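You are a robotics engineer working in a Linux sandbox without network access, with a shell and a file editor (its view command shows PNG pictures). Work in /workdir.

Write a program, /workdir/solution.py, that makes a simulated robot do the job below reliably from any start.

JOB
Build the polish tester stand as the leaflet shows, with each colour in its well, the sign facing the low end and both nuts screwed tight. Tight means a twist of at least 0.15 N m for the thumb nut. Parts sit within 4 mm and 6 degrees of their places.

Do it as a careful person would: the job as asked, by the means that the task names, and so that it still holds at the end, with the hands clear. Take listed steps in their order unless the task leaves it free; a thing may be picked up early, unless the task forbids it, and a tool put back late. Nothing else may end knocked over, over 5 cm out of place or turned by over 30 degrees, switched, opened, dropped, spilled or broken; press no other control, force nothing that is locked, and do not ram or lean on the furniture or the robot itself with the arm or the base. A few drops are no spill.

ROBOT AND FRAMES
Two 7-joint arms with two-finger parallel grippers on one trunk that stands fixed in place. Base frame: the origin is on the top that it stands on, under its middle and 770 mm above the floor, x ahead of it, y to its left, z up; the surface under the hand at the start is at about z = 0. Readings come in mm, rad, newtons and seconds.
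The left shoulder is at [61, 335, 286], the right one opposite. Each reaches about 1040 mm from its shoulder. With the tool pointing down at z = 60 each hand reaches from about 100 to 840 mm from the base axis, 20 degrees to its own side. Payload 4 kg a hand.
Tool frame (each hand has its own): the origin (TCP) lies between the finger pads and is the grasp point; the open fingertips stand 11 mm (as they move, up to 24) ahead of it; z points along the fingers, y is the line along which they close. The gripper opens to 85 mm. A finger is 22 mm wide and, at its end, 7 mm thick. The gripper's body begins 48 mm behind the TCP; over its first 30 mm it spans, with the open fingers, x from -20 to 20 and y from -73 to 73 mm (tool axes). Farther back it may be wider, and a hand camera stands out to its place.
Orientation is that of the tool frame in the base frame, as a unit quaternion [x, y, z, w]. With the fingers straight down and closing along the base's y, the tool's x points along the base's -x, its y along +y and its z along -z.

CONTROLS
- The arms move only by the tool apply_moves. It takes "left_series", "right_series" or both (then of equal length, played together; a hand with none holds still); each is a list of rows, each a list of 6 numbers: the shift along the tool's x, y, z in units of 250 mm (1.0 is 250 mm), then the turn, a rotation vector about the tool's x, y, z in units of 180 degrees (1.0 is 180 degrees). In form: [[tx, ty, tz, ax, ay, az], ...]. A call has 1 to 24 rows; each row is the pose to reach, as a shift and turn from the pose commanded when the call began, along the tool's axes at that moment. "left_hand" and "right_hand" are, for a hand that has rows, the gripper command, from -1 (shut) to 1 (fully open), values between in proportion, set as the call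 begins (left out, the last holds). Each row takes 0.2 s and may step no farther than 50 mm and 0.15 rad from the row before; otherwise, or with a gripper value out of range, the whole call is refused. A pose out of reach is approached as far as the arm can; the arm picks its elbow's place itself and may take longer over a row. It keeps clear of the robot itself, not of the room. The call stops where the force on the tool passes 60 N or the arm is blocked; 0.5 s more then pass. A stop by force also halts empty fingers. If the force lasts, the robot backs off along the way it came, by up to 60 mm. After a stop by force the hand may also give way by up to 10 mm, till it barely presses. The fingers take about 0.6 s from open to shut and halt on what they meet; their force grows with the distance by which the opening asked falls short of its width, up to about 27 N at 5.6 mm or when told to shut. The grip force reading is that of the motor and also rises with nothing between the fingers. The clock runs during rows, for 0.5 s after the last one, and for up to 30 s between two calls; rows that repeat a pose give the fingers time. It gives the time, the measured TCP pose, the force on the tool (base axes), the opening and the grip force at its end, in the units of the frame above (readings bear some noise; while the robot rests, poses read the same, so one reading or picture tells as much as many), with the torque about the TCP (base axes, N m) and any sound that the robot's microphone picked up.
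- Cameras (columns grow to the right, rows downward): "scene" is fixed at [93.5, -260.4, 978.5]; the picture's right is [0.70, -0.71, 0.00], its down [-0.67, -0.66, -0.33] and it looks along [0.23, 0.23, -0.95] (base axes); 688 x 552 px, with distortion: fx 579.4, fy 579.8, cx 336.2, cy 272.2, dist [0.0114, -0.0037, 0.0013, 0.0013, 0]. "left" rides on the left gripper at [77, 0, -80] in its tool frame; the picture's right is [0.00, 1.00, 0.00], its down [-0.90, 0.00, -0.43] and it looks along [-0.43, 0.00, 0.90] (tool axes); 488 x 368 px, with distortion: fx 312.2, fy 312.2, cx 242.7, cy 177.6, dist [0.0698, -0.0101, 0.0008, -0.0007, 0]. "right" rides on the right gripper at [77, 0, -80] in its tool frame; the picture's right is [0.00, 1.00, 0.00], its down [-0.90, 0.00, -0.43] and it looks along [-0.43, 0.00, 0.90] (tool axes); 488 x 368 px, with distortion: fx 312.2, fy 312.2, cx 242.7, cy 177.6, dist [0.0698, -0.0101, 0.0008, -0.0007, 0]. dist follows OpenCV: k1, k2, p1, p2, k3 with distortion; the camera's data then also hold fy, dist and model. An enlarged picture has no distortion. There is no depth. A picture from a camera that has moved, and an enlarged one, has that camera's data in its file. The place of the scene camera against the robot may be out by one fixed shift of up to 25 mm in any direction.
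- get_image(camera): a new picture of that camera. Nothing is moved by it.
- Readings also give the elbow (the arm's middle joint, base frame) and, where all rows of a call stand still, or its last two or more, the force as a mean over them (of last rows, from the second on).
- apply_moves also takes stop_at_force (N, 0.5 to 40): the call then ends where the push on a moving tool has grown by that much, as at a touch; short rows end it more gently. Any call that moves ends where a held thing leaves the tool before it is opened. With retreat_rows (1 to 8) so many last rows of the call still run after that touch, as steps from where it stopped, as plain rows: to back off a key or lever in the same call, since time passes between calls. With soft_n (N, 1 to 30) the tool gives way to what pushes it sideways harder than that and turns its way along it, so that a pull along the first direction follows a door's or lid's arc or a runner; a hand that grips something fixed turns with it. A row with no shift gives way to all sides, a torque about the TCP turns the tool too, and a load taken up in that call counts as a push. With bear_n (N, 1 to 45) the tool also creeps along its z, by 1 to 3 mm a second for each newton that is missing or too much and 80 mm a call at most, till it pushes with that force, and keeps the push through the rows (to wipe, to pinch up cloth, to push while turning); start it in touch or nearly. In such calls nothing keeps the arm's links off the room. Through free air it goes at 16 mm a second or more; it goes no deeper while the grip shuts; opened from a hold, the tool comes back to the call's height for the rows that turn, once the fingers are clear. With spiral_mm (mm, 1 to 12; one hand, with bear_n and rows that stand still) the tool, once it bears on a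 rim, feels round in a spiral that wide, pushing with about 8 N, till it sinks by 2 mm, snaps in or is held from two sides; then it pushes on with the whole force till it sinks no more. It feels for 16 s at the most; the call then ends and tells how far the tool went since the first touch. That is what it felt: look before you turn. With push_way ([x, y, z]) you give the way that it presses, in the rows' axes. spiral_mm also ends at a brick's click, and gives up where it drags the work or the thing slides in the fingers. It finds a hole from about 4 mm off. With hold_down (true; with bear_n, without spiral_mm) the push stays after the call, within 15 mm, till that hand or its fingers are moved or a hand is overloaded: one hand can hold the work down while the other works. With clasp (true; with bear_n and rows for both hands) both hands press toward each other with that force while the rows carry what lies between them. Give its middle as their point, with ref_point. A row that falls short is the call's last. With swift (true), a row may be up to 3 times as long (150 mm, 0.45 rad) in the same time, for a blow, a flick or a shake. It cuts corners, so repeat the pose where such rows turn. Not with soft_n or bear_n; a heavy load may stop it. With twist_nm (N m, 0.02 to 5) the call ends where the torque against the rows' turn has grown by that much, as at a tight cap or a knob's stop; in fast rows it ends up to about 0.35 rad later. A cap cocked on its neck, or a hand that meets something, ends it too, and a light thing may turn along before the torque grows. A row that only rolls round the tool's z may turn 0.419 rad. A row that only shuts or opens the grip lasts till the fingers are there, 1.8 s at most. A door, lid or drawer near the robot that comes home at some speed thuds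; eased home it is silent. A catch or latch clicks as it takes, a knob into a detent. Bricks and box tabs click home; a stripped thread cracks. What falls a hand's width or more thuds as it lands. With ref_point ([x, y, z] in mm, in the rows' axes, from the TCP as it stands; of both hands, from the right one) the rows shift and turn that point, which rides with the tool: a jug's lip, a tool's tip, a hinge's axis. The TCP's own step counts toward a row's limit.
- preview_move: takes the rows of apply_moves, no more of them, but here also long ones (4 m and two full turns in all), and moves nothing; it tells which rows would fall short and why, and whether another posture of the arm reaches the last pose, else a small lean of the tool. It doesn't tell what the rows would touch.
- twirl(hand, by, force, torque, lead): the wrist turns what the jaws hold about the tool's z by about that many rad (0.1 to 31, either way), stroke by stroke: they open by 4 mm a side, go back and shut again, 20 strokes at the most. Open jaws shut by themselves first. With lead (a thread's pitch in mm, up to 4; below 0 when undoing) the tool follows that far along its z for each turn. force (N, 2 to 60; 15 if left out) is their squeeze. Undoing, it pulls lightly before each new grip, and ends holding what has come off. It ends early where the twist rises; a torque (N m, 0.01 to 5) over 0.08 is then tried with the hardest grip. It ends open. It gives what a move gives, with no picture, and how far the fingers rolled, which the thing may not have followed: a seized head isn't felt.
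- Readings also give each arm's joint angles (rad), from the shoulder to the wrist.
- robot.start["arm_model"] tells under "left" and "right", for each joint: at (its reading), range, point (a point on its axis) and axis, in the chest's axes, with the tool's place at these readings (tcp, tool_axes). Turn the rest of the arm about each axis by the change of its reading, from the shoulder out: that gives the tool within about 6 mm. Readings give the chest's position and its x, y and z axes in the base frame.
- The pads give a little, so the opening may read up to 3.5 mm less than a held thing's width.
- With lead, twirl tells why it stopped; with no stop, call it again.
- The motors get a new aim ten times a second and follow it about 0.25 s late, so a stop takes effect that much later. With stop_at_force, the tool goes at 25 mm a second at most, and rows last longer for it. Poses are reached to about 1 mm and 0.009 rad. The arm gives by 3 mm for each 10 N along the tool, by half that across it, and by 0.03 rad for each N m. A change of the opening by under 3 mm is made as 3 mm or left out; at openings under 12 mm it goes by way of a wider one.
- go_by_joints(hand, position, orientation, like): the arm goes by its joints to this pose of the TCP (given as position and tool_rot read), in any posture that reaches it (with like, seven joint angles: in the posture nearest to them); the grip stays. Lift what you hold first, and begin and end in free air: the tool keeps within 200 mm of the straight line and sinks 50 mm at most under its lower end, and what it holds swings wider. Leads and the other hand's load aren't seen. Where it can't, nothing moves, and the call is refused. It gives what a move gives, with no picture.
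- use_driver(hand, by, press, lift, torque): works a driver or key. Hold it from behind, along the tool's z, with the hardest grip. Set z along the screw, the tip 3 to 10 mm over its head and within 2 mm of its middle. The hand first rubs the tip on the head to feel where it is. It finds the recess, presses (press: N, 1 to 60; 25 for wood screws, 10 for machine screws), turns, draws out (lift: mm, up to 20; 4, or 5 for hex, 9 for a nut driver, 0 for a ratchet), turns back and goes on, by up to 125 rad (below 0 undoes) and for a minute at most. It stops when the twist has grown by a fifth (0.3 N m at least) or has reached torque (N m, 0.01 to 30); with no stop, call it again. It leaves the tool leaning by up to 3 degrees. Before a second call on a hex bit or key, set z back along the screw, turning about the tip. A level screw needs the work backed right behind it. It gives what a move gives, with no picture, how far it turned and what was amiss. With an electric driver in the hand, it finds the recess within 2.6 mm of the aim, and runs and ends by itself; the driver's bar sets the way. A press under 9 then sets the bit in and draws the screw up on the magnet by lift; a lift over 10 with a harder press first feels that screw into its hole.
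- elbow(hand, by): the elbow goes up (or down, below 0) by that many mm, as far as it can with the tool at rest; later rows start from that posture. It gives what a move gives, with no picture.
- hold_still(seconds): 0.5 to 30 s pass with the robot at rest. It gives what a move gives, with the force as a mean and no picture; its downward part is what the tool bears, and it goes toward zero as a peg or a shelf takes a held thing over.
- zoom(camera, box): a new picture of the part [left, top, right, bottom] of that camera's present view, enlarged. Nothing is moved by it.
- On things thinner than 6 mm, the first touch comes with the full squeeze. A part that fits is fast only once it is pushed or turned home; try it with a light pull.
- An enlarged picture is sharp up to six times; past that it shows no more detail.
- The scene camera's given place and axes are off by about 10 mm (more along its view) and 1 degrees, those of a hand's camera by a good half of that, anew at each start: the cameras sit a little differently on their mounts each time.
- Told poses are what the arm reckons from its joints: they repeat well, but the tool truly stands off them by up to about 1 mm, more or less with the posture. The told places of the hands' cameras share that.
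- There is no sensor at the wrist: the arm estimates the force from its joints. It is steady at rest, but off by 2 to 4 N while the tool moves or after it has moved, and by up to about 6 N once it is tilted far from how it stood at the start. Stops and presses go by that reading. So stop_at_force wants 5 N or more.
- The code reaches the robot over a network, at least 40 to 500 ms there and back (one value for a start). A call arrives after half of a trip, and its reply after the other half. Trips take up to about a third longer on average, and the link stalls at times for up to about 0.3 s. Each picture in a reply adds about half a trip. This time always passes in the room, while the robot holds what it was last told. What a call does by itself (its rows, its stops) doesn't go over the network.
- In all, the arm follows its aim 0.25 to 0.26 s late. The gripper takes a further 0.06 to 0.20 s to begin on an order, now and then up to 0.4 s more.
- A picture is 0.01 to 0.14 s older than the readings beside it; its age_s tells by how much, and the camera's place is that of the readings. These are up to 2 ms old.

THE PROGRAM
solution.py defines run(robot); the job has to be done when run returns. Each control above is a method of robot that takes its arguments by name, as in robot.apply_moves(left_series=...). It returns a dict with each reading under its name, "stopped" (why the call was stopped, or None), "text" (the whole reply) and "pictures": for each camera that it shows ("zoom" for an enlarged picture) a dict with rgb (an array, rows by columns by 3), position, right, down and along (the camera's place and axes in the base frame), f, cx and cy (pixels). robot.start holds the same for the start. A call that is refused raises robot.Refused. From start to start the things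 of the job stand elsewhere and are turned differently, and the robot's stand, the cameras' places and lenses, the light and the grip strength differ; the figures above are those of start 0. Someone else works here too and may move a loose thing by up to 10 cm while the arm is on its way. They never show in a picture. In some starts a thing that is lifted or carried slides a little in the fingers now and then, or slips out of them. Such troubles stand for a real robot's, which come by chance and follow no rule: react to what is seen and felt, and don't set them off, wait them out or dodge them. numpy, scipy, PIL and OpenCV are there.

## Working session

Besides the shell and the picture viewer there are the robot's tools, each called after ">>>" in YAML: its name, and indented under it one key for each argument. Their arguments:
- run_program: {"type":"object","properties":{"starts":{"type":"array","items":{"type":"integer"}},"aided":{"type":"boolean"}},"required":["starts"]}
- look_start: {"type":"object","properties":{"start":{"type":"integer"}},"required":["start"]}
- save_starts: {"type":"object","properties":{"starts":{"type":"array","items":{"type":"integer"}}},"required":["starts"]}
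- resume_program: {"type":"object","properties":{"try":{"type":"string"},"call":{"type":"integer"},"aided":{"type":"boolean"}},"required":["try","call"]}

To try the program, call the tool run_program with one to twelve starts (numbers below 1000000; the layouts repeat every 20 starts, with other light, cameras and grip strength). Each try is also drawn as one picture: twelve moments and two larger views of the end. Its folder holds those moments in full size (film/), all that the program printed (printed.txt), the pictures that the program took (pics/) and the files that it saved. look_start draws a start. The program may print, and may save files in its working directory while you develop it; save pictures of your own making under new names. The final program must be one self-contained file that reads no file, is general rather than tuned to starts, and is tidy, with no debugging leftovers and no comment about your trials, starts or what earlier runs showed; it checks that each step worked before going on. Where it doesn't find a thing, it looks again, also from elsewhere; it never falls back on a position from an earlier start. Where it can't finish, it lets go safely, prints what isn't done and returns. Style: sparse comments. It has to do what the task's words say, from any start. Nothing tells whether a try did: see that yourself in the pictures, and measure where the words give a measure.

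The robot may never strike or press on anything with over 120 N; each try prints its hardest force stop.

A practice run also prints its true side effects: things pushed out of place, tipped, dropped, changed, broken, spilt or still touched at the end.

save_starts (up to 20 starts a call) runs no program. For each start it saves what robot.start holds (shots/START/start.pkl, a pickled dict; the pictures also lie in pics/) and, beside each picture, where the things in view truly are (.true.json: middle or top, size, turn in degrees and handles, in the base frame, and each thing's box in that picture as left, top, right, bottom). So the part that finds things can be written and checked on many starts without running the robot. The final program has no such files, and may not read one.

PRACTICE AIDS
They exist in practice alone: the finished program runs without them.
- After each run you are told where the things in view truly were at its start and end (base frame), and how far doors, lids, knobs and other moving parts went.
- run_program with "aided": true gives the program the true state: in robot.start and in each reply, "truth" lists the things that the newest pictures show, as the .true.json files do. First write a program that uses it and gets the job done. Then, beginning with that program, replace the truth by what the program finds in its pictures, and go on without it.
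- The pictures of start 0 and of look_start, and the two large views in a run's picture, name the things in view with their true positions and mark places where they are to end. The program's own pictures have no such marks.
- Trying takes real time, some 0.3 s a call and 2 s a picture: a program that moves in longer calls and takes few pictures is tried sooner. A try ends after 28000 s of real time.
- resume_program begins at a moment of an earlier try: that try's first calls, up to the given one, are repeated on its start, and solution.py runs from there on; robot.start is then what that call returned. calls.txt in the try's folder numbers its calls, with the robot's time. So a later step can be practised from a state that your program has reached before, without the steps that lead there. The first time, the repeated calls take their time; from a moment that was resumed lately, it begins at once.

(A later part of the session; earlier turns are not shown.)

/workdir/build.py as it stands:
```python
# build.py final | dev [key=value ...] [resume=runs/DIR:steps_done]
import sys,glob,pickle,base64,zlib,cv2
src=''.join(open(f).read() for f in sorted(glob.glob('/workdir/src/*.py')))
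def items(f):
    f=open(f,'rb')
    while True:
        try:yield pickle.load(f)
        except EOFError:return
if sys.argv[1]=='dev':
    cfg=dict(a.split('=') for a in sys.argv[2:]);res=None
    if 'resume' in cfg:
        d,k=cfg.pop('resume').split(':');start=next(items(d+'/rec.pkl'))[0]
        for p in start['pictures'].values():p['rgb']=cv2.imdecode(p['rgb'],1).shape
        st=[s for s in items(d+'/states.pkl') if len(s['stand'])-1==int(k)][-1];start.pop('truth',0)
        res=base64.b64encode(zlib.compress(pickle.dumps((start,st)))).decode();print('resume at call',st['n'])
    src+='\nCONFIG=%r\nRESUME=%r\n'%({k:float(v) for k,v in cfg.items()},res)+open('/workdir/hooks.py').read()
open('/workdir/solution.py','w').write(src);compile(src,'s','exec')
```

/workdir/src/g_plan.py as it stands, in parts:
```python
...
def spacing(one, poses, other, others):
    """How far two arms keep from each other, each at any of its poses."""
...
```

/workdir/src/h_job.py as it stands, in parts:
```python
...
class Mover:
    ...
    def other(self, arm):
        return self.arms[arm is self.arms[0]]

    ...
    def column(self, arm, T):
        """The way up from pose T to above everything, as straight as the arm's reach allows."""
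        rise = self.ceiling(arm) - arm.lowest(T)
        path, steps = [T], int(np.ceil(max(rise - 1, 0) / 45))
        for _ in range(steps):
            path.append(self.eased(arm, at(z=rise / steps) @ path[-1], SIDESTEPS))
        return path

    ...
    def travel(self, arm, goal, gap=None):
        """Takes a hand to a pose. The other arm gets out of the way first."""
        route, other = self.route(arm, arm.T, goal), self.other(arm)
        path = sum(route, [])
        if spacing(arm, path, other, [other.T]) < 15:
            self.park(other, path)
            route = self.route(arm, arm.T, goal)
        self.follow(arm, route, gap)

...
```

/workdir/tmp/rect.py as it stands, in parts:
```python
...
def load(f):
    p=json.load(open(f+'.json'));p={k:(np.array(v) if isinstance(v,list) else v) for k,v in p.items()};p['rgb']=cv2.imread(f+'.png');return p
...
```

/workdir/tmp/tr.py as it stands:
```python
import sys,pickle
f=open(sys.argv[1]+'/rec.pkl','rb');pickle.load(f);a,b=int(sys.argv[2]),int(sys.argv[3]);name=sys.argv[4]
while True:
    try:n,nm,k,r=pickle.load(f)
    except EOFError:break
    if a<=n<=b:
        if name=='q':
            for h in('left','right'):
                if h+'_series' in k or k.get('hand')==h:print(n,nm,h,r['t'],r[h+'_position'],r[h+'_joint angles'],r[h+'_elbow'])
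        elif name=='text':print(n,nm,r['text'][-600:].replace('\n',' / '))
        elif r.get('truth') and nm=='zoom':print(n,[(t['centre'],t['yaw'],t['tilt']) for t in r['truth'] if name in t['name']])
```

```bash
cd /workdir && export OMP_NUM_THREADS=1 OPENBLAS_NUM_THREADS=1 && (v=1 python3 tmp/fake.py 13 > tmp/f1.txt 2>&1 & v=1 python3 tmp/fake.py 5 > tmp/f2.txt 2>&1; wait; cat tmp/f1.txt tmp/f2.txt | cut -c1-220); cat tmp/t5.py
```

```text
side right False ['park', 'park', 'follow'] [ 466. -281.  340.] [ 0.  0. -1.] r60 s-0.10 [ 0.1  0.2  0.   1.5  0.   1.4 -3. ] []
side right False ['park', 'park', 'follow'] [ 447. -253.  336.] [ 0. -0. -1.] r60 s-0.06 [ 0.2  0.2  0.   1.5 -0.   1.4 -3. ] []
ARMS nut right -14 ['take', 'travel', 'park', 'park', 'follow'] [ 470. -155.  128.] [ 462. -109.  276.]
ARMS nut right -37 ['take', 'travel', 'park', 'park', 'follow'] [ 470. -155.  170.] [ 462. -109.  276.]
ARMS nut right -48 ['take', 'travel', 'park', 'park', 'follow'] [ 470. -155.  212.] [ 462. -109.  276.]
ARMS nut right -61 ['take', 'travel', 'park', 'park', 'follow'] [ 470. -155.  254.] [ 462. -109.  276.]
ARMS nut right -66 ['take', 'travel', 'park', 'park', 'follow'] [ 470. -155.  275.] [ 462. -109.  276.]
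ARMS nut right -66 ['take', 'travel', 'park', 'park', 'follow'] [ 461. -157.  277.] [ 462. -109.  276.]
ARMS nut right -64 ['take', 'travel', 'park', 'park', 'follow'] [ 444. -162.  280.] [ 462. -109.  276.]
ARMS nut right -60 ['take', 'travel', 'park', 'park', 'follow'] [ 426. -168.  283.] [ 462. -109.  276.]
ARMS nut right -53 ['take', 'travel', 'park', 'park', 'follow'] [ 409. -173.  286.] [ 462. -109.  276.]
ARMS nut right -48 ['take', 'travel', 'park', 'park', 'follow'] [ 394. -177.  288.] [ 462. -109.  276.]
ARMS nut right -45 ['take', 'travel', 'park', 'park', 'follow'] [ 383. -178.  289.] [ 462. -109.  276.]
ARMS nut right -42 ['take', 'travel', 'park', 'park', 'follow'] [ 372. -179.  290.] [ 462. -109.  276.]
ARMS nut right -38 ['take', 'travel', 'park', 'park', 'follow'] [ 362. -180.  291.] [ 462. -109.  276.]
ARMS nut right -33 ['take', 'travel', 'park', 'park', 'follow'] [ 352. -181.  291.] [ 462. -109.  276.]
ARMS nut right -27 ['take', 'travel', 'park', 'park', 'follow'] [ 342. -182.  291.] [ 462. -109.  276.]
ARMS nut right -21 ['take', 'travel', 'park', 'park', 'follow'] [ 332. -184.  291.] [ 462. -109.  276.]
ARMS nut right -14 ['take', 'travel', 'park', 'park', 'follow'] [ 323. -186.  290.] [ 462. -109.  276.]
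13 t=541 cpu=20 parks=14 nut:r w25 45/45* 2.1s | nut:l w25 45/45* 1.7s {'nut arms': -66}
ARMS side left -14 ['insert', 'post_watcher', 'park', 'park', 'follow'] [219. 229. 448.] [343. 184. 356.]
ARMS side left -19 ['insert', 'post_watcher', 'park', 'park', 'follow'] [219. 211. 457.] [343. 184. 356.]
ARMS side left -17 ['insert', 'post_watcher', 'park', 'park', 'follow'] [219. 216. 457.] [343. 184. 356.]
ARMS side left -14 ['insert', 'post_watcher', 'park', 'park', 'follow'] [221. 227. 457.] [343. 184. 356.]
ARMS side left -15 ['insert', 'post_watcher', 'park', 'park', 'follow'] [238. 254. 456.] [343. 184. 356.]
ARMS side left -16 ['insert', 'post_watcher', 'park', 'park', 'follow'] [253. 269. 456.] [343. 184. 356.]
ARMS side left -13 ['insert', 'post_watcher', 'park', 'park', 'follow'] [268. 287. 455.] [343. 184. 356.]
5 t=510 cpu=13 parks=9 oran:r w18 21/30 0.1s | gree:l w18 0/0* 1.6s | gree:l w18 60/30 0.1s {'side arms': -19}
exec(open('dev.py').read())
D=survey_data();M=pickle.load(open('tmp/mounts.pkl','rb'))
class A:pass
for s in D:
    P,tr=D[s];TB=truth_bodies(tr);B=[b for b in TB if b.shape is BASE][0]
    j=Job.__new__(Job);j.scene=Scene();j.arms=[A(),A()]
    for a in j.arms:a.mount=np.eye(4);a.wood=None
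    V=[mkview(p) for p in P[:10]];t=time.time()
    for v in V:
        v.arm=j.arms[v.hand=='right'];v.wood=wood_tone(v,tone(WOOD) if v.arm.wood is None else v.arm.wood,v.arm.wood is not None)
        if v.arm.wood is None:v.arm.wood=v.wood
    j.scene.base.T=search(V[:2],[Body(BASE,UPRIGHT,'brown')],headings_for(BASE,UPRIGHT),(100,-300),(520,300),count=1)[0][1]
    d0=apart(nearest_twin(BASE,j.scene.base.T,B.T),B.T)
    n=[int(sight_base(v,j.scene.base.T) is not None) for v in V]
    ok=j.calibrate(V[:4],V[4:]);b=j.scene.base
    d=apart(b.T,B.T)
    print(s,'%.1fs'%(time.time()-t),ok,''.join(map(str,n)),'%.0f %.0f -> %.1f %.1f'%(d0[0],np.degrees(d0[1]),d[0],np.degrees(d[1])),'mount diff',[round(apart(a.mount,M[s][h])[0],1) for a,h in zip(j.arms,HANDS)],'gold',[round(np.mean([gold_strip(v,b.T@rz(a)) for v in V[4:]]),3) for a in(0,np.pi)],'%.2f'%agreement(V[4:],b,within=1.)[0],end=' ')
    j.scene.find_all(V[:4]);out=[]
    for b in j.scene.parts:
        c=[x for x in TB if x.shape is b.shape and (b.shape is not BOTTLE or b.colour in x.name)]
        e=min([np.linalg.norm(x.middle-b.middle) for x in c],default=-1) if b.T is not None else 999
        if e>2.5:out.append('%s!%d'%(b.name[:3],e))
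    if len(P)>12:
        S=j.scene.of(SIGN)[0];v=mkview(P[12],j.arms[0].mount);q=j.scene.settle(S,[v],[])
        T=S.T if place(inv(S.T),v.T[:3,3])[1]<0 else S.T@rz(np.pi);St=[b for b in TB if b.shape is SIGN][0]
        out.append('sign %.2f front=%d y=%d let=%d'%(q,T[:3,0]@St.T[:3,0]>0,place(inv(T),v.T[:3,3])[1],lettering(v,T)))
    print(*out)
```

```bash
cd /workdir && python3 - <<'E'
p='src/h_job.py';s=open(p).read()
a="        if spacing(arm, path, other, [other.T]) < 15:"
assert a in s
s=s.replace(a,"        if spacing(arm, path, other, self.column(other, other.T)) < 15:")
open(p,'w').write(s)
E
export OMP_NUM_THREADS=1 OPENBLAS_NUM_THREADS=1 && (python3 tmp/fake.py 13 5 8 7 > tmp/f1.txt 2>&1 & python3 tmp/t5.py > tmp/f2.txt 2>&1; wait; cat tmp/f1.txt tmp/f2.txt | cut -c1-220)
```

```text
13 t=527 cpu=19 parks=11 nut:r w25 45/45* 2.1s | nut:l w25 45/45* 1.5s {}
5 t=510 cpu=13 parks=9 oran:r w18 21/30 0.1s | gree:l w18 0/0* 1.5s | gree:l w18 60/30 0.1s {'side arms': -19}
8 t=457 cpu=10 parks=13  {'yell arms': -5}
7 t=507 cpu=10 parks=18  {}
0 2.8s True 1100111111 11 1 -> 0.4 0.1 mount diff [np.float64(0.7), np.float64(0.7)] gold [np.float64(0.433), np.float64(0.064)] 0.81 nut!5
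16 2.2s True 1110111111 5 3 -> 0.3 0.1 mount diff [np.float64(0.6), np.float64(0.3)] gold [np.float64(0.334), np.float64(0.024)] 0.84 bra!2
5 2.4s True 1110111111 12 1 -> 0.7 0.1 mount diff [np.float64(0.5), np.float64(1.3)] gold [np.float64(0.291), np.float64(0.037)] 0.77 gre!2
6 2.2s True 0101111111 5 1 -> 0.7 0.0 mount diff [np.float64(1.5), np.float64(0.5)] gold [np.float64(0.49), np.float64(0.076)] 0.86 sig!2 nut!999
23 2.5s True 1101111111 4 1 -> 0.9 0.0 mount diff [np.float64(1.1), np.float64(1.3)] gold [np.float64(0.389), np.float64(0.062)] 0.78 ora!4 sign 0.91 front=1 y=-111 let=179
24 2.5s True 1101111111 8 1 -> 0.3 0.2 mount diff [np.float64(1.5), np.float64(0.4)] gold [np.float64(0.492), np.float64(0.059)] 0.84 sid!2 sid!2 sign 0.86 front=0 y=-110 let=-2
28 2.4s True 1010111111 8 0 -> 1.4 0.3 mount diff [np.float64(1.7), np.float64(2.3)] gold [np.float64(0.289), np.float64(0.022)] 0.62 nut!2 sign 0.89 front=1 y=-119 let=163
29 2.5s True 1101111111 10 2 -> 1.0 0.0 mount diff [np.float64(0.7), np.float64(0.7)] gold [np.float64(0.355), np.float64(0.05)] 0.75 sign 0.88 front=1 y=-115 let=169
30 2.6s True 1110111111 7 0 -> 1.0 0.4 mount diff [np.float64(0.9), np.float64(0.4)] gold [np.float64(0.458), np.float64(0.068)] 0.82 bra!2 sign 0.85 front=1 y=-67 let=148
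32 2.5s True 1110111111 6 1 -> 1.4 0.1 mount diff [np.float64(0.6), np.float64(0.7)] gold [np.float64(0.536), np.float64(0.063)] 0.81 bra!3 sign 0.82 front=0 y=-44 let=-13
35 2.4s True 0101111111 9 0 -> 0.6 0.3 mount diff [np.float64(1.2), np.float64(0.8)] gold [np.float64(0.245), np.float64(0.017)] 0.76 nut!2 sign 0.82 front=0 y=-120 let=0
37 2.4s True 1110111111 5 1 -> 0.1 0.1 mount diff [np.float64(0.6), np.float64(0.8)] gold [np.float64(0.449), np.float64(0.053)] 0.64 bra!2 nut!6 sign 0.78 front=1 y=-13 let=59
38 2.2s True 1100111111 4 1 -> 0.9 0.2 mount diff [np.float64(0.5), np.float64(0.3)] gold [np.float64(0.277), np.float64(0.027)] 0.80 sign 0.86 front=0 y=-130 let=0
39 2.5s True 1101111111 11 1 -> 0.4 0.2 mount diff [np.float64(0.7), np.float64(1.5)] gold [np.float64(0.427), np.float64(0.07)] 0.81 pur!3 sign 0.92 front=0 y=-118 let=-1
```

```bash
cd /workdir && cp -r src tmp/src_014 && python3 build.py dev setbacks=8 minutes=55
```

```text
(no output)
```

>>> run_program:
  starts: [65,60,53,59]
  aided: true

```text
start 65: the program ran to its end; ended at 1188 s after 597 calls; force stops 0; side effects: tester nut is still touched; picture: runs/014_start65/film.png
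truly, at the start (base frame, mm): tester stand base middle [328.0, 93.0, 14.0], turned -63.0 degrees; stepped side middle [405.0, -230.0, 93.0], turned -90.0 degrees; well tray middle [227.0, 337.0, 16.0], turned -90.0 degrees; stepped side middle [405.0, -285.0, 93.0], turned -90.0 degrees; well tray middle [300.0, 352.0, 16.0], turned -90.0 degrees; notched brace middle [371.0, 337.0, 26.0], turned -90.0 degrees; header sign middle [464.0, 334.0, 36.0], turned -102.0 degrees; red polish tester middle [487.0, -152.0, 44.0], turned -154.0 degrees; orange polish tester middle [526.0, -91.0, 33.0], turned 90.0 degrees; yellow polish tester middle [350.0, -100.0, 44.0], turned -90.0 degrees; green polish tester middle [174.0, -134.0, 16.0], turned 94.0 degrees; blue polish tester middle [409.0, -147.0, 44.0], turned 175.0 degrees; purple polish tester middle [286.0, -119.0, 44.0], turned 113.0 degrees; thumb nut middle [345.0, -181.0, 18.0], turned 55.0 degrees; thumb nut middle [293.0, -304.0, 18.0], turned 162.0 degrees; polish board middle [365.0, -190.0, 10.0], turned -90.0 degrees
truly, at the end (base frame, mm): tester stand base middle [328.0, 94.0, 14.0], turned -63.0 degrees; stepped side middle [294.0, 160.0, 99.0], turned -63.0 degrees; well tray middle [336.0, 98.0, 90.0], turned 117.0 degrees; stepped side middle [361.0, 28.0, 99.0], turned -63.0 degrees; well tray middle [290.0, 74.0, 56.0], turned 117.0 degrees; notched brace middle [351.0, 106.0, 64.0], turned 118.0 degrees; header sign middle [377.0, 119.0, 192.0], turned -62.0 degrees; red polish tester middle [270.0, 115.0, 88.0], turned -158.0 degrees; orange polish tester middle [291.0, 76.0, 88.0], turned 166.0 degrees; yellow polish tester middle [311.0, 34.0, 88.0], turned -92.0 degrees; green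 polish tester middle [316.0, 138.0, 122.0], turned 162.0 degrees; blue polish tester middle [336.0, 98.0, 122.0], turned -6.0 degrees; purple polish tester middle [355.0, 58.0, 122.0], turned -43.0 degrees; thumb nut middle [343.0, 185.0, 182.0], turned -86.0 degrees; thumb nut middle [410.0, 54.0, 184.0], turned 88.0 degrees; leaflet middle [642.0, 50.0, 133.0], turned -93.0 degrees
tray: it doesn't look as expected
orange tester: it doesn't go in from this grip
dev stop time

start 60: the program ran to its end; ended at 640 s after 366 calls; force stops 0; side effects: none; picture: runs/014_start60/film.png
truly, at the start (base frame, mm): tester stand base middle [332.0, 13.0, 14.0], turned -18.0 degrees; stepped side middle [355.0, -280.0, 93.0], turned -90.0 degrees; well tray middle [172.0, 240.0, 16.0], turned 81.0 degrees; stepped side middle [355.0, -335.0, 93.0], turned -90.0 degrees; well tray middle [254.0, 316.0, 16.0], turned 90.0 degrees; notched brace middle [323.0, 262.0, 26.0], turned -93.0 degrees; header sign middle [410.0, 230.0, 36.0], turned 84.0 degrees; red polish tester middle [438.0, -193.0, 44.0], turned 4.0 degrees; orange polish tester middle [311.0, -237.0, 44.0], turned -126.0 degrees; yellow polish tester middle [286.0, -164.0, 44.0], turned 73.0 degrees; green polish tester middle [340.0, -173.0, 44.0], turned -16.0 degrees; blue polish tester middle [126.0, -155.0, 15.0], turned -92.0 degrees; purple polish tester middle [412.0, -137.0, 44.0], turned 107.0 degrees; thumb nut middle [210.0, -218.0, 18.0], turned 171.0 degrees; thumb nut middle [219.0, -399.0, 10.0], turned 108.0 degrees; leaflet middle [649.0, -63.0, 133.0], turned -90.0 degrees
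truly, at the end (base frame, mm): tester stand base middle [332.0, 13.0, 14.0], turned -18.0 degrees; stepped side middle [261.0, 35.0, 99.0], turned -18.0 degrees; well tray middle [318.0, -28.0, 56.0], turned -18.0 degrees; stepped side middle [402.0, -10.0, 99.0], turned -18.0 degrees; well tray middle [333.0, 21.0, 90.0], turned -18.0 degrees; notched brace middle [340.0, 37.0, 64.0], turned -18.0 degrees; header sign middle [348.0, 65.0, 192.0], turned -18.0 degrees; red polish tester middle [275.0, -13.0, 88.0], turned -41.0 degrees; orange polish tester middle [319.0, -28.0, 88.0], turned -120.0 degrees; yellow polish tester middle [360.0, -42.0, 88.0], turned 10.0 degrees; green polish tester middle [291.0, 33.0, 122.0], turned 71.0 degrees; blue polish tester middle [332.0, 21.0, 122.0], turned 27.0 degrees; purple polish tester middle [374.0, 6.0, 122.0], turned 27.0 degrees; thumb nut middle [218.0, -289.0, 18.0], turned -173.0 degrees; thumb nut middle [219.0, -399.0, 10.0], turned 108.0 degrees; stand parts board middle [289.0, 264.0, 10.0], turned -93.0 degrees
nut: the fingers didn't shut on it
nut: the left arm stopped: it fell short
nut: the left arm stopped: it fell short
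nut: the left arm stopped: it fell short
nut: the left arm stopped: it fell short
nut: the left arm stopped: it fell short
nut: the left arm stopped: it fell short
nut: the left arm stopped: it fell short
dev stop setbacks

start 53: the program ran to its end; ended at 1228 s after 600 calls; force stops 0; side effects: none; picture: runs/014_start53/film.png
truly, at the start (base frame, mm): tester stand base middle [313.0, 47.0, 14.0], turned 91.0 degrees; stepped side middle [405.0, -230.0, 93.0], turned -90.0 degrees; well tray middle [261.0, 311.0, 16.0], turned -86.0 degrees; stepped side middle [405.0, -285.0, 93.0], turned -90.0 degrees; well tray middle [335.0, 316.0, 16.0], turned -86.0 degrees; notched brace middle [405.0, 321.0, 26.0], turned -86.0 degrees; header sign middle [476.0, 326.0, 36.0], turned -86.0 degrees; red polish tester middle [425.0, -100.0, 44.0], turned -90.0 degrees; orange polish tester middle [325.0, -94.0, 44.0], turned -166.0 degrees; yellow polish tester middle [334.0, -191.0, 44.0], turned -158.0 degrees; green polish tester middle [476.0, -138.0, 44.0], turned 45.0 degrees; blue polish tester middle [275.0, -100.0, 44.0], turned -90.0 degrees; purple polish tester middle [401.0, -167.0, 44.0], turned 67.0 degrees; thumb nut middle [280.0, -232.0, 18.0], turned -31.0 degrees; thumb nut middle [287.0, -345.0, 10.0], turned 24.0 degrees; leaflet middle [684.0, 53.0, 133.0], turned -87.0 degrees
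truly, at the end (base frame, mm): tester stand base middle [315.0, 47.0, 14.0], turned 92.0 degrees; stepped side middle [317.0, -27.0, 99.0], turned 92.0 degrees; well tray middle [306.0, 46.0, 90.0], turned -89.0 degrees; stepped side middle [313.0, 121.0, 99.0], turned 92.0 degrees; well tray middle [358.0, 48.0, 56.0], turned -89.0 degrees; notched brace middle [289.0, 46.0, 64.0], turned 91.0 degrees; header sign middle [259.0, 45.0, 192.0], turned 91.0 degrees; red polish tester middle [360.0, 3.0, 88.0], turned -29.0 degrees; orange polish tester middle [358.0, 49.0, 88.0], turned -90.0 degrees; yellow polish tester middle [358.0, 93.0, 88.0], turned -83.0 degrees; green polish tester middle [307.0, 0.0, 122.0], turned -121.0 degrees; blue polish tester middle [306.0, 45.0, 122.0], turned -44.0 degrees; purple polish tester middle [306.0, 90.0, 122.0], turned 83.0 degrees; thumb nut middle [262.0, -29.0, 182.0], turned -131.0 degrees; thumb nut middle [472.0, -107.0, 18.0], turned 76.0 degrees; polish board middle [365.0, -190.0, 10.0], turned -90.0 degrees
side: the right arm stopped: it fell short
side: the right arm stopped: it fell short
red tester: it doesn't go in from this grip
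red tester: it doesn't go in from this grip
nut: it lies otherwise than it seemed
dev stop time

start 59: the program ran to its end; ended at 1082 s after 598 calls; force stops 0; side effects: none; picture: runs/014_start59/film.png
truly, at the start (base frame, mm): tester stand base middle [285.0, -118.0, 14.0], turned -13.0 degrees; stepped side middle [295.0, -421.0, 93.0], turned -88.0 degrees; well tray middle [145.0, 119.0, 16.0], turned -93.0 degrees; stepped side middle [297.0, -476.0, 93.0], turned -88.0 degrees; well tray middle [219.0, 115.0, 16.0], turned -93.0 degrees; notched brace middle [289.0, 111.0, 26.0], turned -93.0 degrees; header sign middle [348.0, 154.0, 36.0], turned 80.0 degrees; red polish tester middle [282.0, -293.0, 44.0], turned 179.0 degrees; orange polish tester middle [158.0, -363.0, 44.0], turned -119.0 degrees; yellow polish tester middle [267.0, -365.0, 44.0], turned -171.0 degrees; green polish tester middle [313.0, -351.0, 44.0], turned -88.0 degrees; blue polish tester middle [233.0, -290.0, 44.0], turned -9.0 degrees; purple polish tester middle [424.0, -303.0, 15.0], turned -89.0 degrees; thumb nut middle [220.0, -340.0, 18.0], turned -151.0 degrees; thumb nut middle [179.0, -499.0, 18.0], turned 126.0 degrees; leaflet middle [556.0, -165.0, 133.0], turned -90.0 degrees
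truly, at the end (base frame, mm): tester stand base middle [286.0, -121.0, 14.0], turned -14.0 degrees; stepped side middle [215.0, -102.0, 99.0], turned -14.0 degrees; well tray middle [288.0, -112.0, 90.0], turned 166.0 degrees; stepped side middle [357.0, -139.0, 99.0], turned -14.0 degrees; well tray middle [275.0, -162.0, 56.0], turned -14.0 degrees; notched brace middle [293.0, -95.0, 64.0], turned 166.0 degrees; header sign middle [300.0, -67.0, 192.0], turned -14.0 degrees; red polish tester middle [230.0, -152.0, 88.0], turned 90.0 degrees; orange polish tester middle [275.0, -163.0, 88.0], turned -128.0 degrees; yellow polish tester middle [318.0, -173.0, 88.0], turned 72.0 degrees; green polish tester middle [245.0, -102.0, 122.0], turned 108.0 degrees; blue polish tester middle [286.0, -113.0, 122.0], turned -83.0 degrees; purple polish tester middle [331.0, -123.0, 122.0], turned -118.0 degrees; thumb nut middle [228.0, -49.0, 182.0], turned 166.0 degrees; thumb nut middle [371.0, -85.0, 182.0], turned -174.0 degrees; leaflet middle [556.0, -165.0, 133.0], turned -90.0 degrees
```

```bash
cd /workdir; for s in 65 53 59; do tail -n 3 runs/014_start$s/log.txt | cut -c1-200; done; grep -n -B12 -A6 "SETBACK" runs/014_start60/log.txt | cut -c1-260 | head -70
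```

```text
[595 1183s] stroke None torque 0.35 -> 0.32 rolled 1.93 [2.4 0.4 1.7] gap 25.7
[597 1188s] grip 0 -> 25.7
[597 1188s] END real 3303 s
[598 1226s] grip 40 -> 39.1
[600 1228s] plan nut left w25 (0.0 0.0 30.0 | 0.0 180.0 0.0) tilts [0. 0.] True 0.50
[600 1228s] END real 3302 s
[596 1071s] refit nut 0.74 (1.2 0.1 -1.1 | -0.1 0.6 0.0) ['0.79', '0.64', '0.84', '0.78'] ['0.77', None, '0.39', '0.67']
[596 1071s] refit nut 0.72 (-0.2 0.1 -1.0 | 0.1 -0.4 0.0) ['0.61', '0.74', '0.81', '0.82'] ['0.37', '0.51', '0.27', '0.38']
[598 1082s] END real 3152 s
300-[332 554s] refit sign 0.67 (-0.8 0.0 0.6 | 0.2 -0.0 -0.6) ['0.64', '0.78'] ['0.95', '0.74']
301-[332 554s] checkpoint 12
302-[332 554s] ===== nut
303-[332 554s] plan nut left w25 (0.0 0.0 30.0 | 180.0 -0.0 0.0) tilts [0. 0.] True 0.47
304-[334 558s] plan nut left w25 (0.0 0.0 30.0 | 180.0 -0.0 0.0) tilts [1. 0.] True 0.48
305-[335 563s] park left [333.3 298.2 278.9] ()
306-[336 568s] park right [ 499.9 -287.1  330.4] None
307-[338 573s] study 0.79 (-0.6 -0.1 0.3 | 0.1 0.2 0.0) [ 209.4 -217.8   17.8] 1.00
308-[340 578s] feel False to go 1.4 F [1.6 0.  2.4]  q3 -0.28
309-[341 579s] grip 0 -> 0.0
310-[342 580s] grip 40 -> 40.0
311-[342 580s] forget nut
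312:[342 580s] SETBACK <run_path>.Setback: the fingers didn't shut on it
313-[346 587s] park right [ 216.7 -416.6  377.8] ()
314-[350 596s] park right [  80.8 -130.5  278.4] ()
315-[351 598s] apply_moves left hand out of reach, approached as far as the arm can: row 10 (row 10: the arm would meet the other arm; short by 6.0 mm and 0.087 rad)
316:[351 598s] SETBACK <run_path>.Setback: the left arm stopped: it fell short
317:[352 603s] SETBACK <run_path>.Setback: the left arm stopped: it fell short
318-[354 610s] park right [ 217.2 -416.9  377.6] ()
319-[360 622s] park right [  80.8 -130.7  278.5] ()
320-[361 624s] apply_moves left hand out of reach, approached as far as the arm can: row 10 (row 10: the arm would meet the other arm; short by 15.0 mm and 0.227 rad)
321:[361 624s] SETBACK <run_path>.Setback: the left arm stopped: it fell short
322-[362 632s] apply_moves left hand out of reach, approached as far as the arm can: row 18 (row 18: the arm would meet the robot's body; short by 8.0 mm and 0.052 rad)
323:[362 632s] SETBACK <run_path>.Setback: the left arm stopped: it fell short
324-[363 637s] park right [ 391.  -386.9  494.9] ()
325-[364 638s] apply_moves left hand out of reach, approached as far as the arm can: row 1 (row 1: the arm would meet the robot's body; short by 27.0 mm and 0.052 rad)
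326:[364 638s] SETBACK <run_path>.Setback: the left arm stopped: it fell short
327-[365 639s] apply_moves left hand out of reach, approached as far as the arm can: row 1 (row 1: the arm would meet the robot's body; short by 34.0 mm and 0.07 rad)
328:[365 639s] SETBACK <run_path>.Setback: the left arm stopped: it fell short
329-[366 640s] apply_moves left hand out of reach, approached as far as the arm can: row 1 (row 1: the arm would meet the robot's body; short by 34.0 mm and 0.07 rad)
330:[366 640s] SETBACK <run_path>.Setback: the left arm stopped: it fell short
331-[366 640s] END real 1765 s
```

View /workdir/runs/014_start60/film.png

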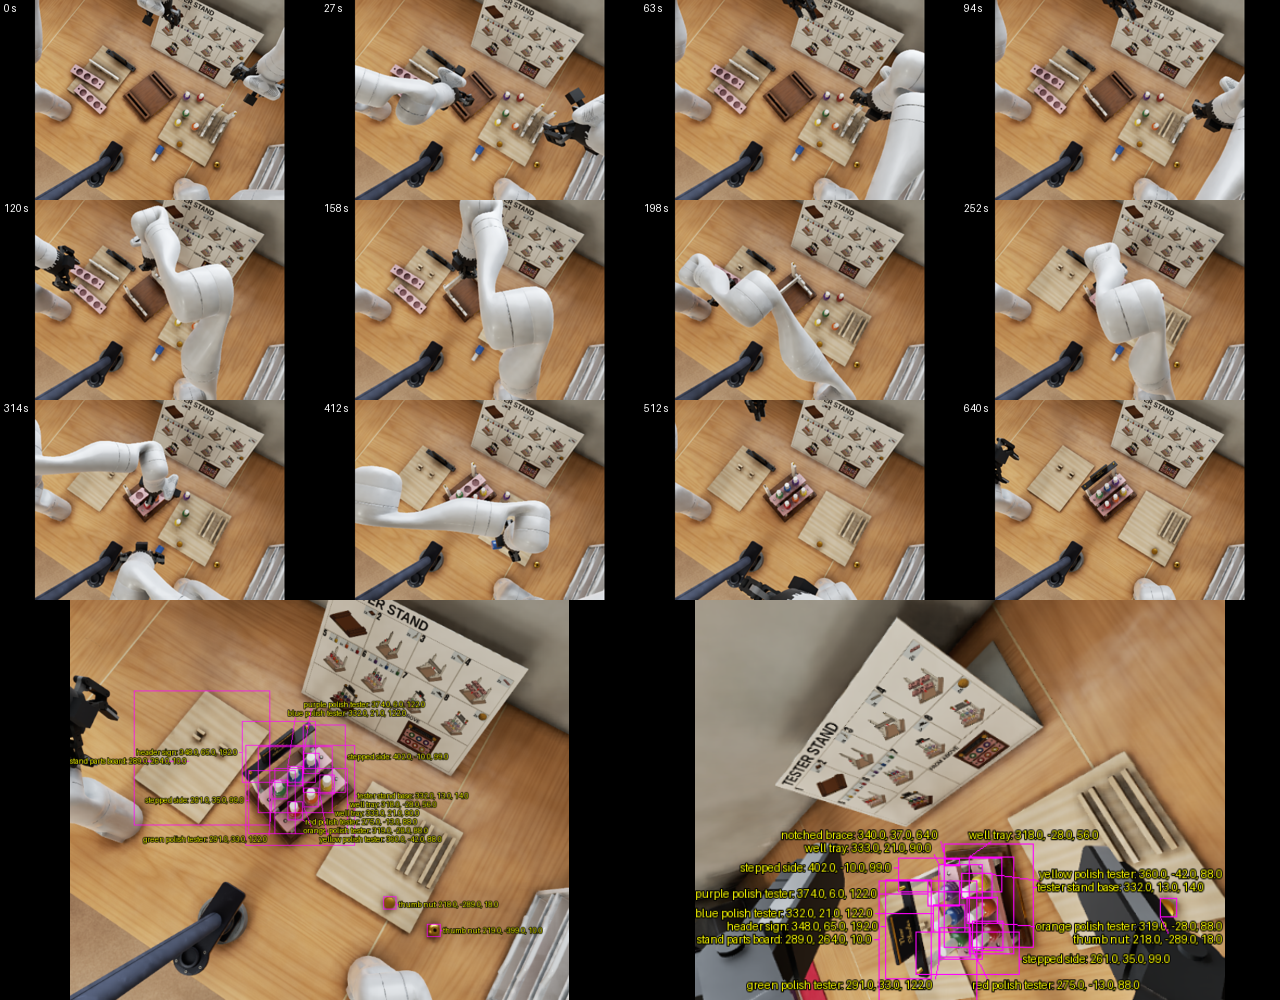

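```bash
cd /workdir && for s in 65 53 59 60; do echo "--- $s"; grep -E "=====|SETBACK|checkpoint 0" runs/014_start$s/log.txt | cut -c1-100 | sed 's/<run_path>.Setback//; s/===== //' | tr '\n' ' '; echo; done; python3 - <<'E'
import pickle,collections
def items(f):
    f=open(f,'rb')
    while True:
        try:yield pickle.load(f)
        except EOFError:return
for s in (65,59):
    it=items('/workdir/runs/014_start%d/rec.pkl'%s);next(it);c=collections.Counter();T=collections.Counter();t=0
    for n,name,k,r in it:
        key=name+':'+','.join(x for x in k if x in('stop_at_force','twist_nm','swift'))
        c[key]+=1;T[key]+=r.get('t',t)-t;t=r.get('t',t)
    print({k:(c[k],round(T[k])) for k in c})
E
```

```text
--- 65
[26 47s] checkpoint 0 [26 47s] side [59 108s] side [81 141s] brace [103 180s] tray [126 218s] tray [133 235s] SETBACK : it doesn't look as expected [169 308s] red tester [192 345s] orange tester [208 377s] SETBACK : it doesn't go in from this grip [243 430s] yellow tester [265 467s] green tester [315 587s] blue tester [340 632s] purple tester [363 672s] sign [394 738s] nut [515 1015s] nut 
--- 53
[25 50s] checkpoint 0 [25 50s] side [48 100s] side [65 138s] SETBACK : the right arm stopped: it fell short [72 149s] SETBACK : the right arm stopped: it fell short [90 174s] brace [115 226s] tray [136 262s] tray [159 309s] red tester [207 411s] SETBACK : it doesn't go in from this grip [265 526s] SETBACK : it doesn't go in from this grip [298 582s] orange tester [319 618s] yellow tester [349 681s] green tester [372 725s] blue tester [397 780s] purple tester [419 820s] sign [449 878s] nut [556 1124s] nut [561 1135s] SETBACK : it lies otherwise than it seemed 
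--- 59
[27 48s] checkpoint 0 [27 48s] side [63 114s] side [86 149s] brace [111 197s] tray [133 234s] tray [154 263s] red tester [177 298s] orange tester [202 337s] yellow tester [224 367s] green tester [248 405s] blue tester [275 446s] purple tester [321 533s] sign [354 588s] nut [456 787s] nut [586 1053s] inspect 
--- 60
[25 41s] checkpoint 0 [25 41s] side [49 89s] side [72 125s] brace [101 184s] tray [124 221s] tray [146 255s] red tester [169 290s] orange tester [191 322s] yellow tester [212 351s] green tester [233 380s] blue tester [281 472s] purple tester [305 507s] sign [332 554s] nut [342 580s] SETBACK : the fingers didn't shut on it [351 598s] SETBACK : the left arm stopped: it fell short [352 603s] SETBACK : the left arm stopped: it fell short [361 624s] SETBACK : the left arm stopped: it fell short [362 632s] SETBACK : the left arm stopped: it fell short [364 638s] SETBACK : the left arm stopped: it fell short [365 639s] SETBACK : the left arm stopped: it fell short [366 640s] SETBACK : the left arm stopped: it fell short 
{'apply_moves:swift': (31, 134), 'zoom:': (190, 0), 'elbow:': (4, 12), 'go_by_joints:': (5, 45), 'apply_moves:': (286, 764), 'apply_moves:stop_at_force': (43, 108), 'apply_moves:twist_nm': (33, 80), 'twirl:': (5, 46)}
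{'apply_moves:swift': (31, 96), 'zoom:': (184, 0), 'go_by_joints:': (7, 32), 'elbow:': (5, 27), 'apply_moves:': (285, 711), 'apply_moves:stop_at_force': (43, 100), 'apply_moves:twist_nm': (40, 86), 'twirl:': (3, 30)}
```

```bash
cd /workdir && grep -n -B14 -A3 "SETBACK" runs/014_start53/log.txt | cut -c1-230 | sed -n 1,95p
```

```text
27-[48 100s] refit side 0.73 (0.7 -0.1 0.3 | -0.2 0.1 -0.0) ['0.74', '0.80'] ['0.81', '0.86']
28-[48 100s] checkpoint 1
29-[48 100s] ===== side
30-[48 100s] plan side right w10 (0.0 55.0 140.8 | 127.3 127.3 0.0) tilts [0. 0.] True 0.82
31-[51 109s] plan side right w10 (0.0 55.0 140.8 | 127.3 127.3 0.0) tilts [0. 0.] True 0.82
32-[53 113s] study 0.89 (0.5 -0.2 0.9 | 0.1 -0.0 -0.0) [ 404.5 -285.2   92.1] 1.00
33-[55 117s] feel False to go 0.5 F [0.6 0.2 1.6]  q3 -0.69
34-[56 118s] grip 0 -> 10.1
35-[60 128s] stand 0.77 (-0.2 0.4 -0.4 | -0.2 0.1 0.0) s[ 0.  -0.3]
36-[61 132s] park left [361.4 474.1 454.2] [-0.  1.  0.]
37-[63 135s] stand 0.79 (0.3 -0.7 -0.1 | 0.0 -0.1 -0.1) s[0.1 0.1]
38-[64 135s] line_up [ 0.4  0.1 -0.5] ['0.63', '0.77']
39-[64 135s] load 0.38 (-1.1 6.7 16.5 | -0.3 0.7 0.3)
40-[64 135s]    part vs seat (-0.4 6.1 60.5 | -0.4 0.5 0.3)
41:[65 138s] SETBACK <run_path>.Setback: the right arm stopped: it fell short
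42-[68 142s] stand 0.78 (-0.2 0.3 -0.1 | -0.0 0.1 0.1) s[ 0.1 -0.2]
43-[70 145s] stand 0.76 (0.7 -0.1 0.3 | 0.1 0.1 -0.1) s[0.1 0.1]
44-[71 145s] line_up [ 0.2 -0.3 -1.4] ['0.67', '0.80']
45-[71 145s] load 0.41 (-1.6 14.3 19.0 | 3.9 0.7 -0.3)
46-[71 145s]    part vs seat (-0.8 7.4 48.7 | 4.0 -0.2 -0.5)
47:[72 149s] SETBACK <run_path>.Setback: the right arm stopped: it fell short
48-[75 153s] stand 0.80 (-0.5 -0.1 -0.2 | -0.1 -0.1 0.2) s[ 0.1 -0.2]
49-[77 156s] stand 0.72 (0.4 0.1 0.4 | 0.1 0.1 -0.1) s[0.1 0.2]
50-[78 156s] line_up [ 0.1 -0.1 -1.7] ['0.65', '0.75']
--
160-[190 371s] feel True to go 20.7 F [ 1.2  1.3 -2.3] (-0.5 -0.4 17.7 | 0.1 -0.1 -0.0) q3 0.04
161-[192 379s] wiggle False 2 [-0.2 -0.2 -0.3] [-3.6  1.1  7.8]
162-[194 381s] stand 0.83 (0.0 -0.1 -0.1 | -0.0 -0.0 -0.1) s[-0.   0.1] s[-0. -0.] t[-0.5 -0.6] t[-0.1  0.4]
163-[195 381s] line_up [-4.1 -4.8  0. ] ['0.00', '0.12', '0.05', '0.32']
164-[195 381s] load 0.38 (5.6 0.2 10.1 | 0.1 -13.8 -0.0)
165-[195 381s]    part vs seat (-0.2 1.3 20.4 | 0.1 0.3 0.0)
166-[197 386s] feel True to go 20.0 F [ 0.  0. -2.] (0.0 -0.2 17.0 | -0.0 0.1 -0.0) q3 0.04
167-[199 394s] wiggle False 2 [ 0.3 -0.5  0.2] [-2.6 -0.2  7.3]
168-[201 396s] stand 0.81 (-0.2 -0.2 0.1 | 0.0 -0.0 0.1) s[ 0.  -0.1] s[-0.  0.] t[-0.7 -0.6] t[-0.1  0.4]
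169-[202 396s] line_up [-6.9 -1.3  0. ] ['0.00', '0.08', '0.05', '0.21']
170-[202 396s] load 0.39 (5.5 0.2 10.0 | 0.1 -13.7 -0.0)
171-[202 396s]    part vs seat (-0.4 0.7 21.1 | 0.0 0.2 -0.0)
172-[204 401s] feel True to go 20.1 F [-0.6  0.2 -1.4] (0.1 0.3 17.1 | 0.0 0.0 -0.0) q3 0.04
173-[206 409s] wiggle False 2 [-0.  -0.3  0.2] [-2.7  0.6  6.7]
174:[207 411s] SETBACK <run_path>.Setback: it doesn't go in from this grip
175-[213 423s] load 0.61 (2.9 -0.4 -0.5 | -0.2 -1.9 -0.0)
176-[215 428s] feel False to go 1.5 F [-0.7  0.5  4.6]  q3 0.66
177-[216 430s] grip 32 -> 31.5
--
203-[248 486s] feel True to go 21.7 F [ 0.9  0.9 -3.7] (-0.9 -0.1 18.7 | -0.1 0.1 0.0) q3 -0.12
204-[250 494s] wiggle False 2 [-0.7  0.9 -0.3] [-1.5 -0.3  6.3]
205-[252 496s] stand 0.84 (0.1 -0.0 0.0 | 0.0 -0.0 -0.1) s[0.  0.2] s[ 0. -0.] t[-0.7 -0.6] t[-0.2  0.3]
206-[253 496s] line_up [-5.7 -4.  -0.1] ['0.00', '0.14', '0.04', '0.27']
207-[253 496s] load 0.36 (4.1 0.1 13.1 | 0.2 -15.3 0.0)
208-[253 496s]    part vs seat (0.7 1.2 21.3 | -0.1 -0.4 0.0)
209-[255 501s] feel True to go 21.5 F [ 0.9  0.3 -4.3] (0.6 -0.2 18.6 | -0.1 0.4 0.0) q3 -0.13
210-[257 509s] wiggle False 2 [-0.  -0.7 -0.1] [-3.   0.6  8.2]
211-[259 511s] stand 0.80 (0.2 -1.0 -0.2 | -0.1 0.1 -0.0) s[ 0.  -0.1] s[0. 0.] t[-0.5  0.2] t[0.  0.4]
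212-[260 511s] line_up [-2.1 -6.5 -0. ] ['0.00', '0.17', '0.03', '0.22']
213-[260 511s] load 0.39 (4.8 -0.2 13.2 | 0.4 -16.0 0.1)
214-[260 511s]    part vs seat (0.5 1.5 20.5 | -0.1 -1.2 0.0)
215-[262 516s] feel True to go 21.8 F [-0.2  1.8 -5.4] (-0.1 -0.0 18.8 | -0.1 0.0 -0.0) q3 -0.15
216-[264 524s] wiggle False 2 [-0.1 -0.2 -0.3] [-5.  -0.4  7.6]
217:[265 526s] SETBACK <run_path>.Setback: it doesn't go in from this grip
218-[271 538s] load 0.60 (0.2 -0.2 -0.2 | 0.1 -0.1 0.0)
219-[273 543s] feel False to go 1.0 F [-0.6 -0.1  4.1]  q3 0.47
220-[274 544s] grip 32 -> 31.5
--
452-[548 1103s] twirl fingers rolled: 0.803 / strokes: 1
453-[550 1106s] grip 0 -> 26.0
454-[551 1108s] stroke stopped in row 2 (left hand): the torque grew by the amount asked; the commanded pose is now the measured one torque -0.03 -> -0.19 rolled 0.40 [ 0.1 -1.1  0.2] gap 25.3
455-[553 1122s] the twist at the wrist rose to the torque asked for [[261.2, -26.0, 201.6], 38.0, [-0.7, 0.6, -0.5], [-0.01, -0.14, -0.03]] -0.014 [[262.0, -29.0, 182.0], [287.0, -345.0, 10.0]]
456-[553 1122s] twirl fingers rolled: 0.035 / strokes: 2 / stopped: the twist at the wrist rose to the torque asked for
457-[555 1124s] stand 0.89 (-0.6 -0.4 0.4 | -0.1 0.1 0.1) s[ 0.1 -0.1] s[ 0. -0.] t[-0.  -0.1] t[0.  0.3]
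458-[556 1124s] line_up [ 1.2  0.4 -0. ] ['0.67', '0.84', '0.80', '0.28']
459-[556 1124s] refit nut 0.86 (-0.2 -0.2 -1.6 | -0.1 -0.4 0.0) ['0.91', '0.92'] ['0.89', '0.86']
460-[556 1124s] checkpoint 13
461-[556 1124s] ===== nut
462-[556 1124s] plan nut left w25 (0.0 0.0 30.0 | 0.0 180.0 0.0) tilts [0. 0.] True 1.53
463-[558 1129s] plan nut left w25 (0.0 0.0 30.0 | 0.0 180.0 0.0) tilts [0. 0.] True 1.57
464-[559 1132s] park right [ 562.5 -269.3  496.5] None
465-[561 1135s] study 0.84 (-0.4 0.2 19.2 | 0.0 179.1 0.9) [ 287.8 -344.5    9.5] -1.00
466:[561 1135s] SETBACK <run_path>.Setback: it lies otherwise than it seemed
467-[562 1139s] plan nut left w25 (17.7 0.0 -6.7 | 68.9 -0.0 -166.3) tilts [44. 45.] False 11.99
468-[564 1145s] plan nut left w25 (12.5 0.0 -10.7 | 0.0 -30.0 -0.0) tilts [30. 60.] False 12.38
469-[567 1157s] study 0.73 (1.3 1.2 -3.2 | -0.5 0.7 0.2) [ 287.2 -344.8   10.4] -1.00
```

```bash
cd /workdir && cat replay.py; python3 tmp/tr.py runs/014_start53 56 73 text | cut -c1-300
```

```text
# replay.py runs/DIR [calls whose pictures to draw ...]; old=1 env uses the run's own code
import sys,os,glob,pickle
d=sys.argv[1].rstrip('/');d=d if os.path.exists(d) else sorted(glob.glob('/workdir/runs/'+d+'*'))[0];WANT=[int(a) for a in sys.argv[2:] if a.isdigit()]
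exec(open('/workdir/dev.py').read())
if os.environ.get('old'):exec(open(d+'/solution.py').read().split('\nCONFIG=')[0])
_src=open(d+'/solution.py').read();CONFIG={k:v for k,v in eval(_src.split('\nCONFIG=')[1].split('\n')[0]).items() if k=='drill'};RESUME=None
exec('# ====='+_src.split('# =================',1)[1] if os.environ.get('old') else open('/workdir/hooks.py').read())
def items(f):
    f=open(f,'rb')
    while True:
        try:yield pickle.load(f)
        except EOFError:return
VIEWS={};IMS=[];SNAP={}
class Tape:
    class Refused(Exception):pass
    def __init__(s):s.it=items(d+'/rec.pkl');st,Dev.state=next(s.it);s.start=unpack(st)
    def __getattr__(s,name):
        def call(**k):
            if Dev.n in VIEWS:
                sc=Dev.job.scene;SNAP[Dev.n]=[Body(b.shape,b.T,b.colour,b.name) for b in sc.known()]
                if Dev.n in WANT:
                    im=draw(VIEWS[Dev.n],sc.known(),float(os.environ.get('k',1.3)));cv2.putText(im,str(Dev.n),(5,18),0,.6,(0,0,255),2);IMS.append(im)
            if WANT and Dev.n>=max(WANT):raise Stop()
            try:n,nm,kk,r=next(s.it)
            except StopIteration:raise Stop()
            if nm!=name:print('diverged at',n,name,nm);raise Stop()
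            Dev.n=n;Dev.t=r.get('t',Dev.t);Dev.reply=r;return unpack(r)
        return call
def looked(c,v,a,*k):VIEWS[Dev.n]=v;v.truth=Dev.reply.get('truth');v.held=a.held and a.held.name
spy(Arm,'look',None,looked)
def play(verbose=False):
    if os.path.exists('/workdir/tmp/a.png'):os.remove('/workdir/tmp/a.png')
    Dev.out=sys.stdout if verbose else None;os.chdir('/workdir/tmp')
    try:plain_run(Tape())
    except Stop:pass
    os.chdir('/workdir')
    if IMS:grid(IMS,min(len(IMS),int(os.environ.get('nc',2))))
d=os.path.abspath(d)
if __name__=='__main__':play(bool(os.environ.get('v')))
56 apply_moves angles: [-0.126, -0.063, 0.131, 2.056, -0.216, 1.216, -1.234] / left_elbow: [34.0, 332.1, 705.9] / right_position: [459.7, -285.4, 148.6] / right_tool_rot: [1.0, 0.001, 0.002, -0.003] / right_ft_force: [-0.7, 1.9, 2.3] / right_mean force: [-0.78, 1.81, 2.18] / right_torque: [-0.29, 0.
57 apply_moves 1 / left_grasp_force: 0.0 / left_joint angles: [-0.126, -0.063, 0.131, 2.056, -0.216, 1.216, -1.234] / left_elbow: [34.0, 332.1, 705.9] / right_position: [459.7, -285.0, 179.4] / right_tool_rot: [1.0, 0.001, 0.002, -0.003] / right_ft_force: [-1.7, 1.2, -0.9] / right_torque: [-0.22, -0
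58 apply_moves : 85.1 / left_grasp_force: 0.0 / left_joint angles: [-0.126, -0.063, 0.131, 2.054, -0.216, 1.216, -1.234] / left_elbow: [34.0, 332.1, 705.9] / right_position: [360.3, 30.0, 356.5] / right_tool_rot: [0.406, 0.914, 0.001, 0.0] / right_ft_force: [-0.3, 1.5, -0.2] / right_torque: [-0.15, 
59 apply_moves 5.1 / left_grasp_force: 0.0 / left_joint angles: [-0.126, -0.063, 0.131, 2.056, -0.216, 1.216, -1.234] / left_elbow: [34.0, 332.1, 705.9] / right_position: [257.4, 120.0, 356.3] / right_tool_rot: [-0.011, 1.0, 0.001, -0.003] / right_ft_force: [-2.4, 2.1, -1.4] / right_torque: [-0.31, 
60 zoom 1.03 times; it has an f, cx and cy of its own
61 apply_moves 5.1 / left_grasp_force: 0.0 / left_joint angles: [-0.269, -0.105, 0.508, 1.571, -0.375, 1.539, -0.278] / left_elbow: [19.0, 325.1, 704.9] / right_position: [257.5, 119.9, 356.4] / right_tool_rot: [-0.011, 1.0, 0.001, -0.003] / right_ft_force: [-2.4, 2.2, -1.5] / right_torque: [-0.31, 
62 apply_moves 1 / left_grasp_force: 0.0 / left_joint angles: [-0.269, -0.106, 0.506, 1.571, -0.374, 1.539, -0.279] / left_elbow: [18.0, 325.1, 704.9] / right_position: [257.9, 120.8, 199.4] / right_tool_rot: [-0.01, 1.0, 0.002, 0.0] / right_ft_force: [-2.1, 0.0, 7.3] / right_torque: [-0.18, -0.19, 
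63 zoom 1.34 times; it has an f, cx and cy of its own
64 zoom 2.30 times; it has an f, cx and cy of its own
65 apply_moves p_force: 0.1 / left_joint angles: [-0.269, -0.106, 0.506, 1.571, -0.374, 1.539, -0.279] / left_elbow: [18.0, 325.1, 704.9] / right_position: [270.1, 124.9, 184.8] / right_tool_rot: [-0.009, 1.0, 0.012, 0.007] / right_ft_force: [1.7, -1.2, 39.7] / right_torque: [-0.76, -0.08, 0.08] / r
66 apply_moves : 85.1 / left_grasp_force: 0.0 / left_joint angles: [-0.269, -0.106, 0.506, 1.571, -0.374, 1.539, -0.279] / left_elbow: [18.0, 325.1, 704.9] / right_position: [266.0, 120.4, 185.4] / right_tool_rot: [-0.01, 1.0, 0.006, 0.001] / right_ft_force: [-1.0, 2.5, -1.4] / right_torque: [0.01, 
67 apply_moves 5.1 / left_grasp_force: 0.2 / left_joint angles: [-0.269, -0.106, 0.506, 1.571, -0.374, 1.539, -0.279] / left_elbow: [18.0, 325.1, 704.9] / right_position: [265.7, 120.5, 340.1] / right_tool_rot: [-0.009, 1.0, 0.006, -0.004] / right_ft_force: [-1.0, 1.4, -1.0] / right_torque: [-0.13, 
68 zoom 1.03 times; it has an f, cx and cy of its own
69 apply_moves _grasp_force: 0.1 / left_joint angles: [-0.269, -0.106, 0.506, 1.571, -0.374, 1.539, -0.279] / left_elbow: [18.0, 325.1, 704.9] / right_position: [264.8, 120.8, 185.5] / right_tool_rot: [-0.009, 1.0, 0.006, -0.003] / right_ft_force: [-0.7, 0.8, 11.3] / right_torque: [-0.37, -0.06, -0.
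70 zoom 1.32 times; it has an f, cx and cy of its own
71 zoom 2.28 times; it has an f, cx and cy of its own
72 apply_moves force: 0.0 / left_joint angles: [-0.269, -0.106, 0.506, 1.571, -0.374, 1.539, -0.279] / left_elbow: [18.0, 325.1, 704.9] / right_position: [264.5, 124.3, 177.2] / right_tool_rot: [-0.013, 0.999, 0.007, 0.034] / right_ft_force: [-3.5, -4.2, 40.6] / right_torque: [-1.14, 0.19, -0.04] / 
73 apply_moves  85.1 / left_grasp_force: 0.1 / left_joint angles: [-0.269, -0.106, 0.506, 1.571, -0.374, 1.539, -0.279] / left_elbow: [18.0, 325.1, 704.9] / right_position: [263.2, 120.8, 179.2] / right_tool_rot: [-0.013, 0.999, 0.007, 0.031] / right_ft_force: [0.0, 0.9, 0.6] / right_torque: [-0.21,
```

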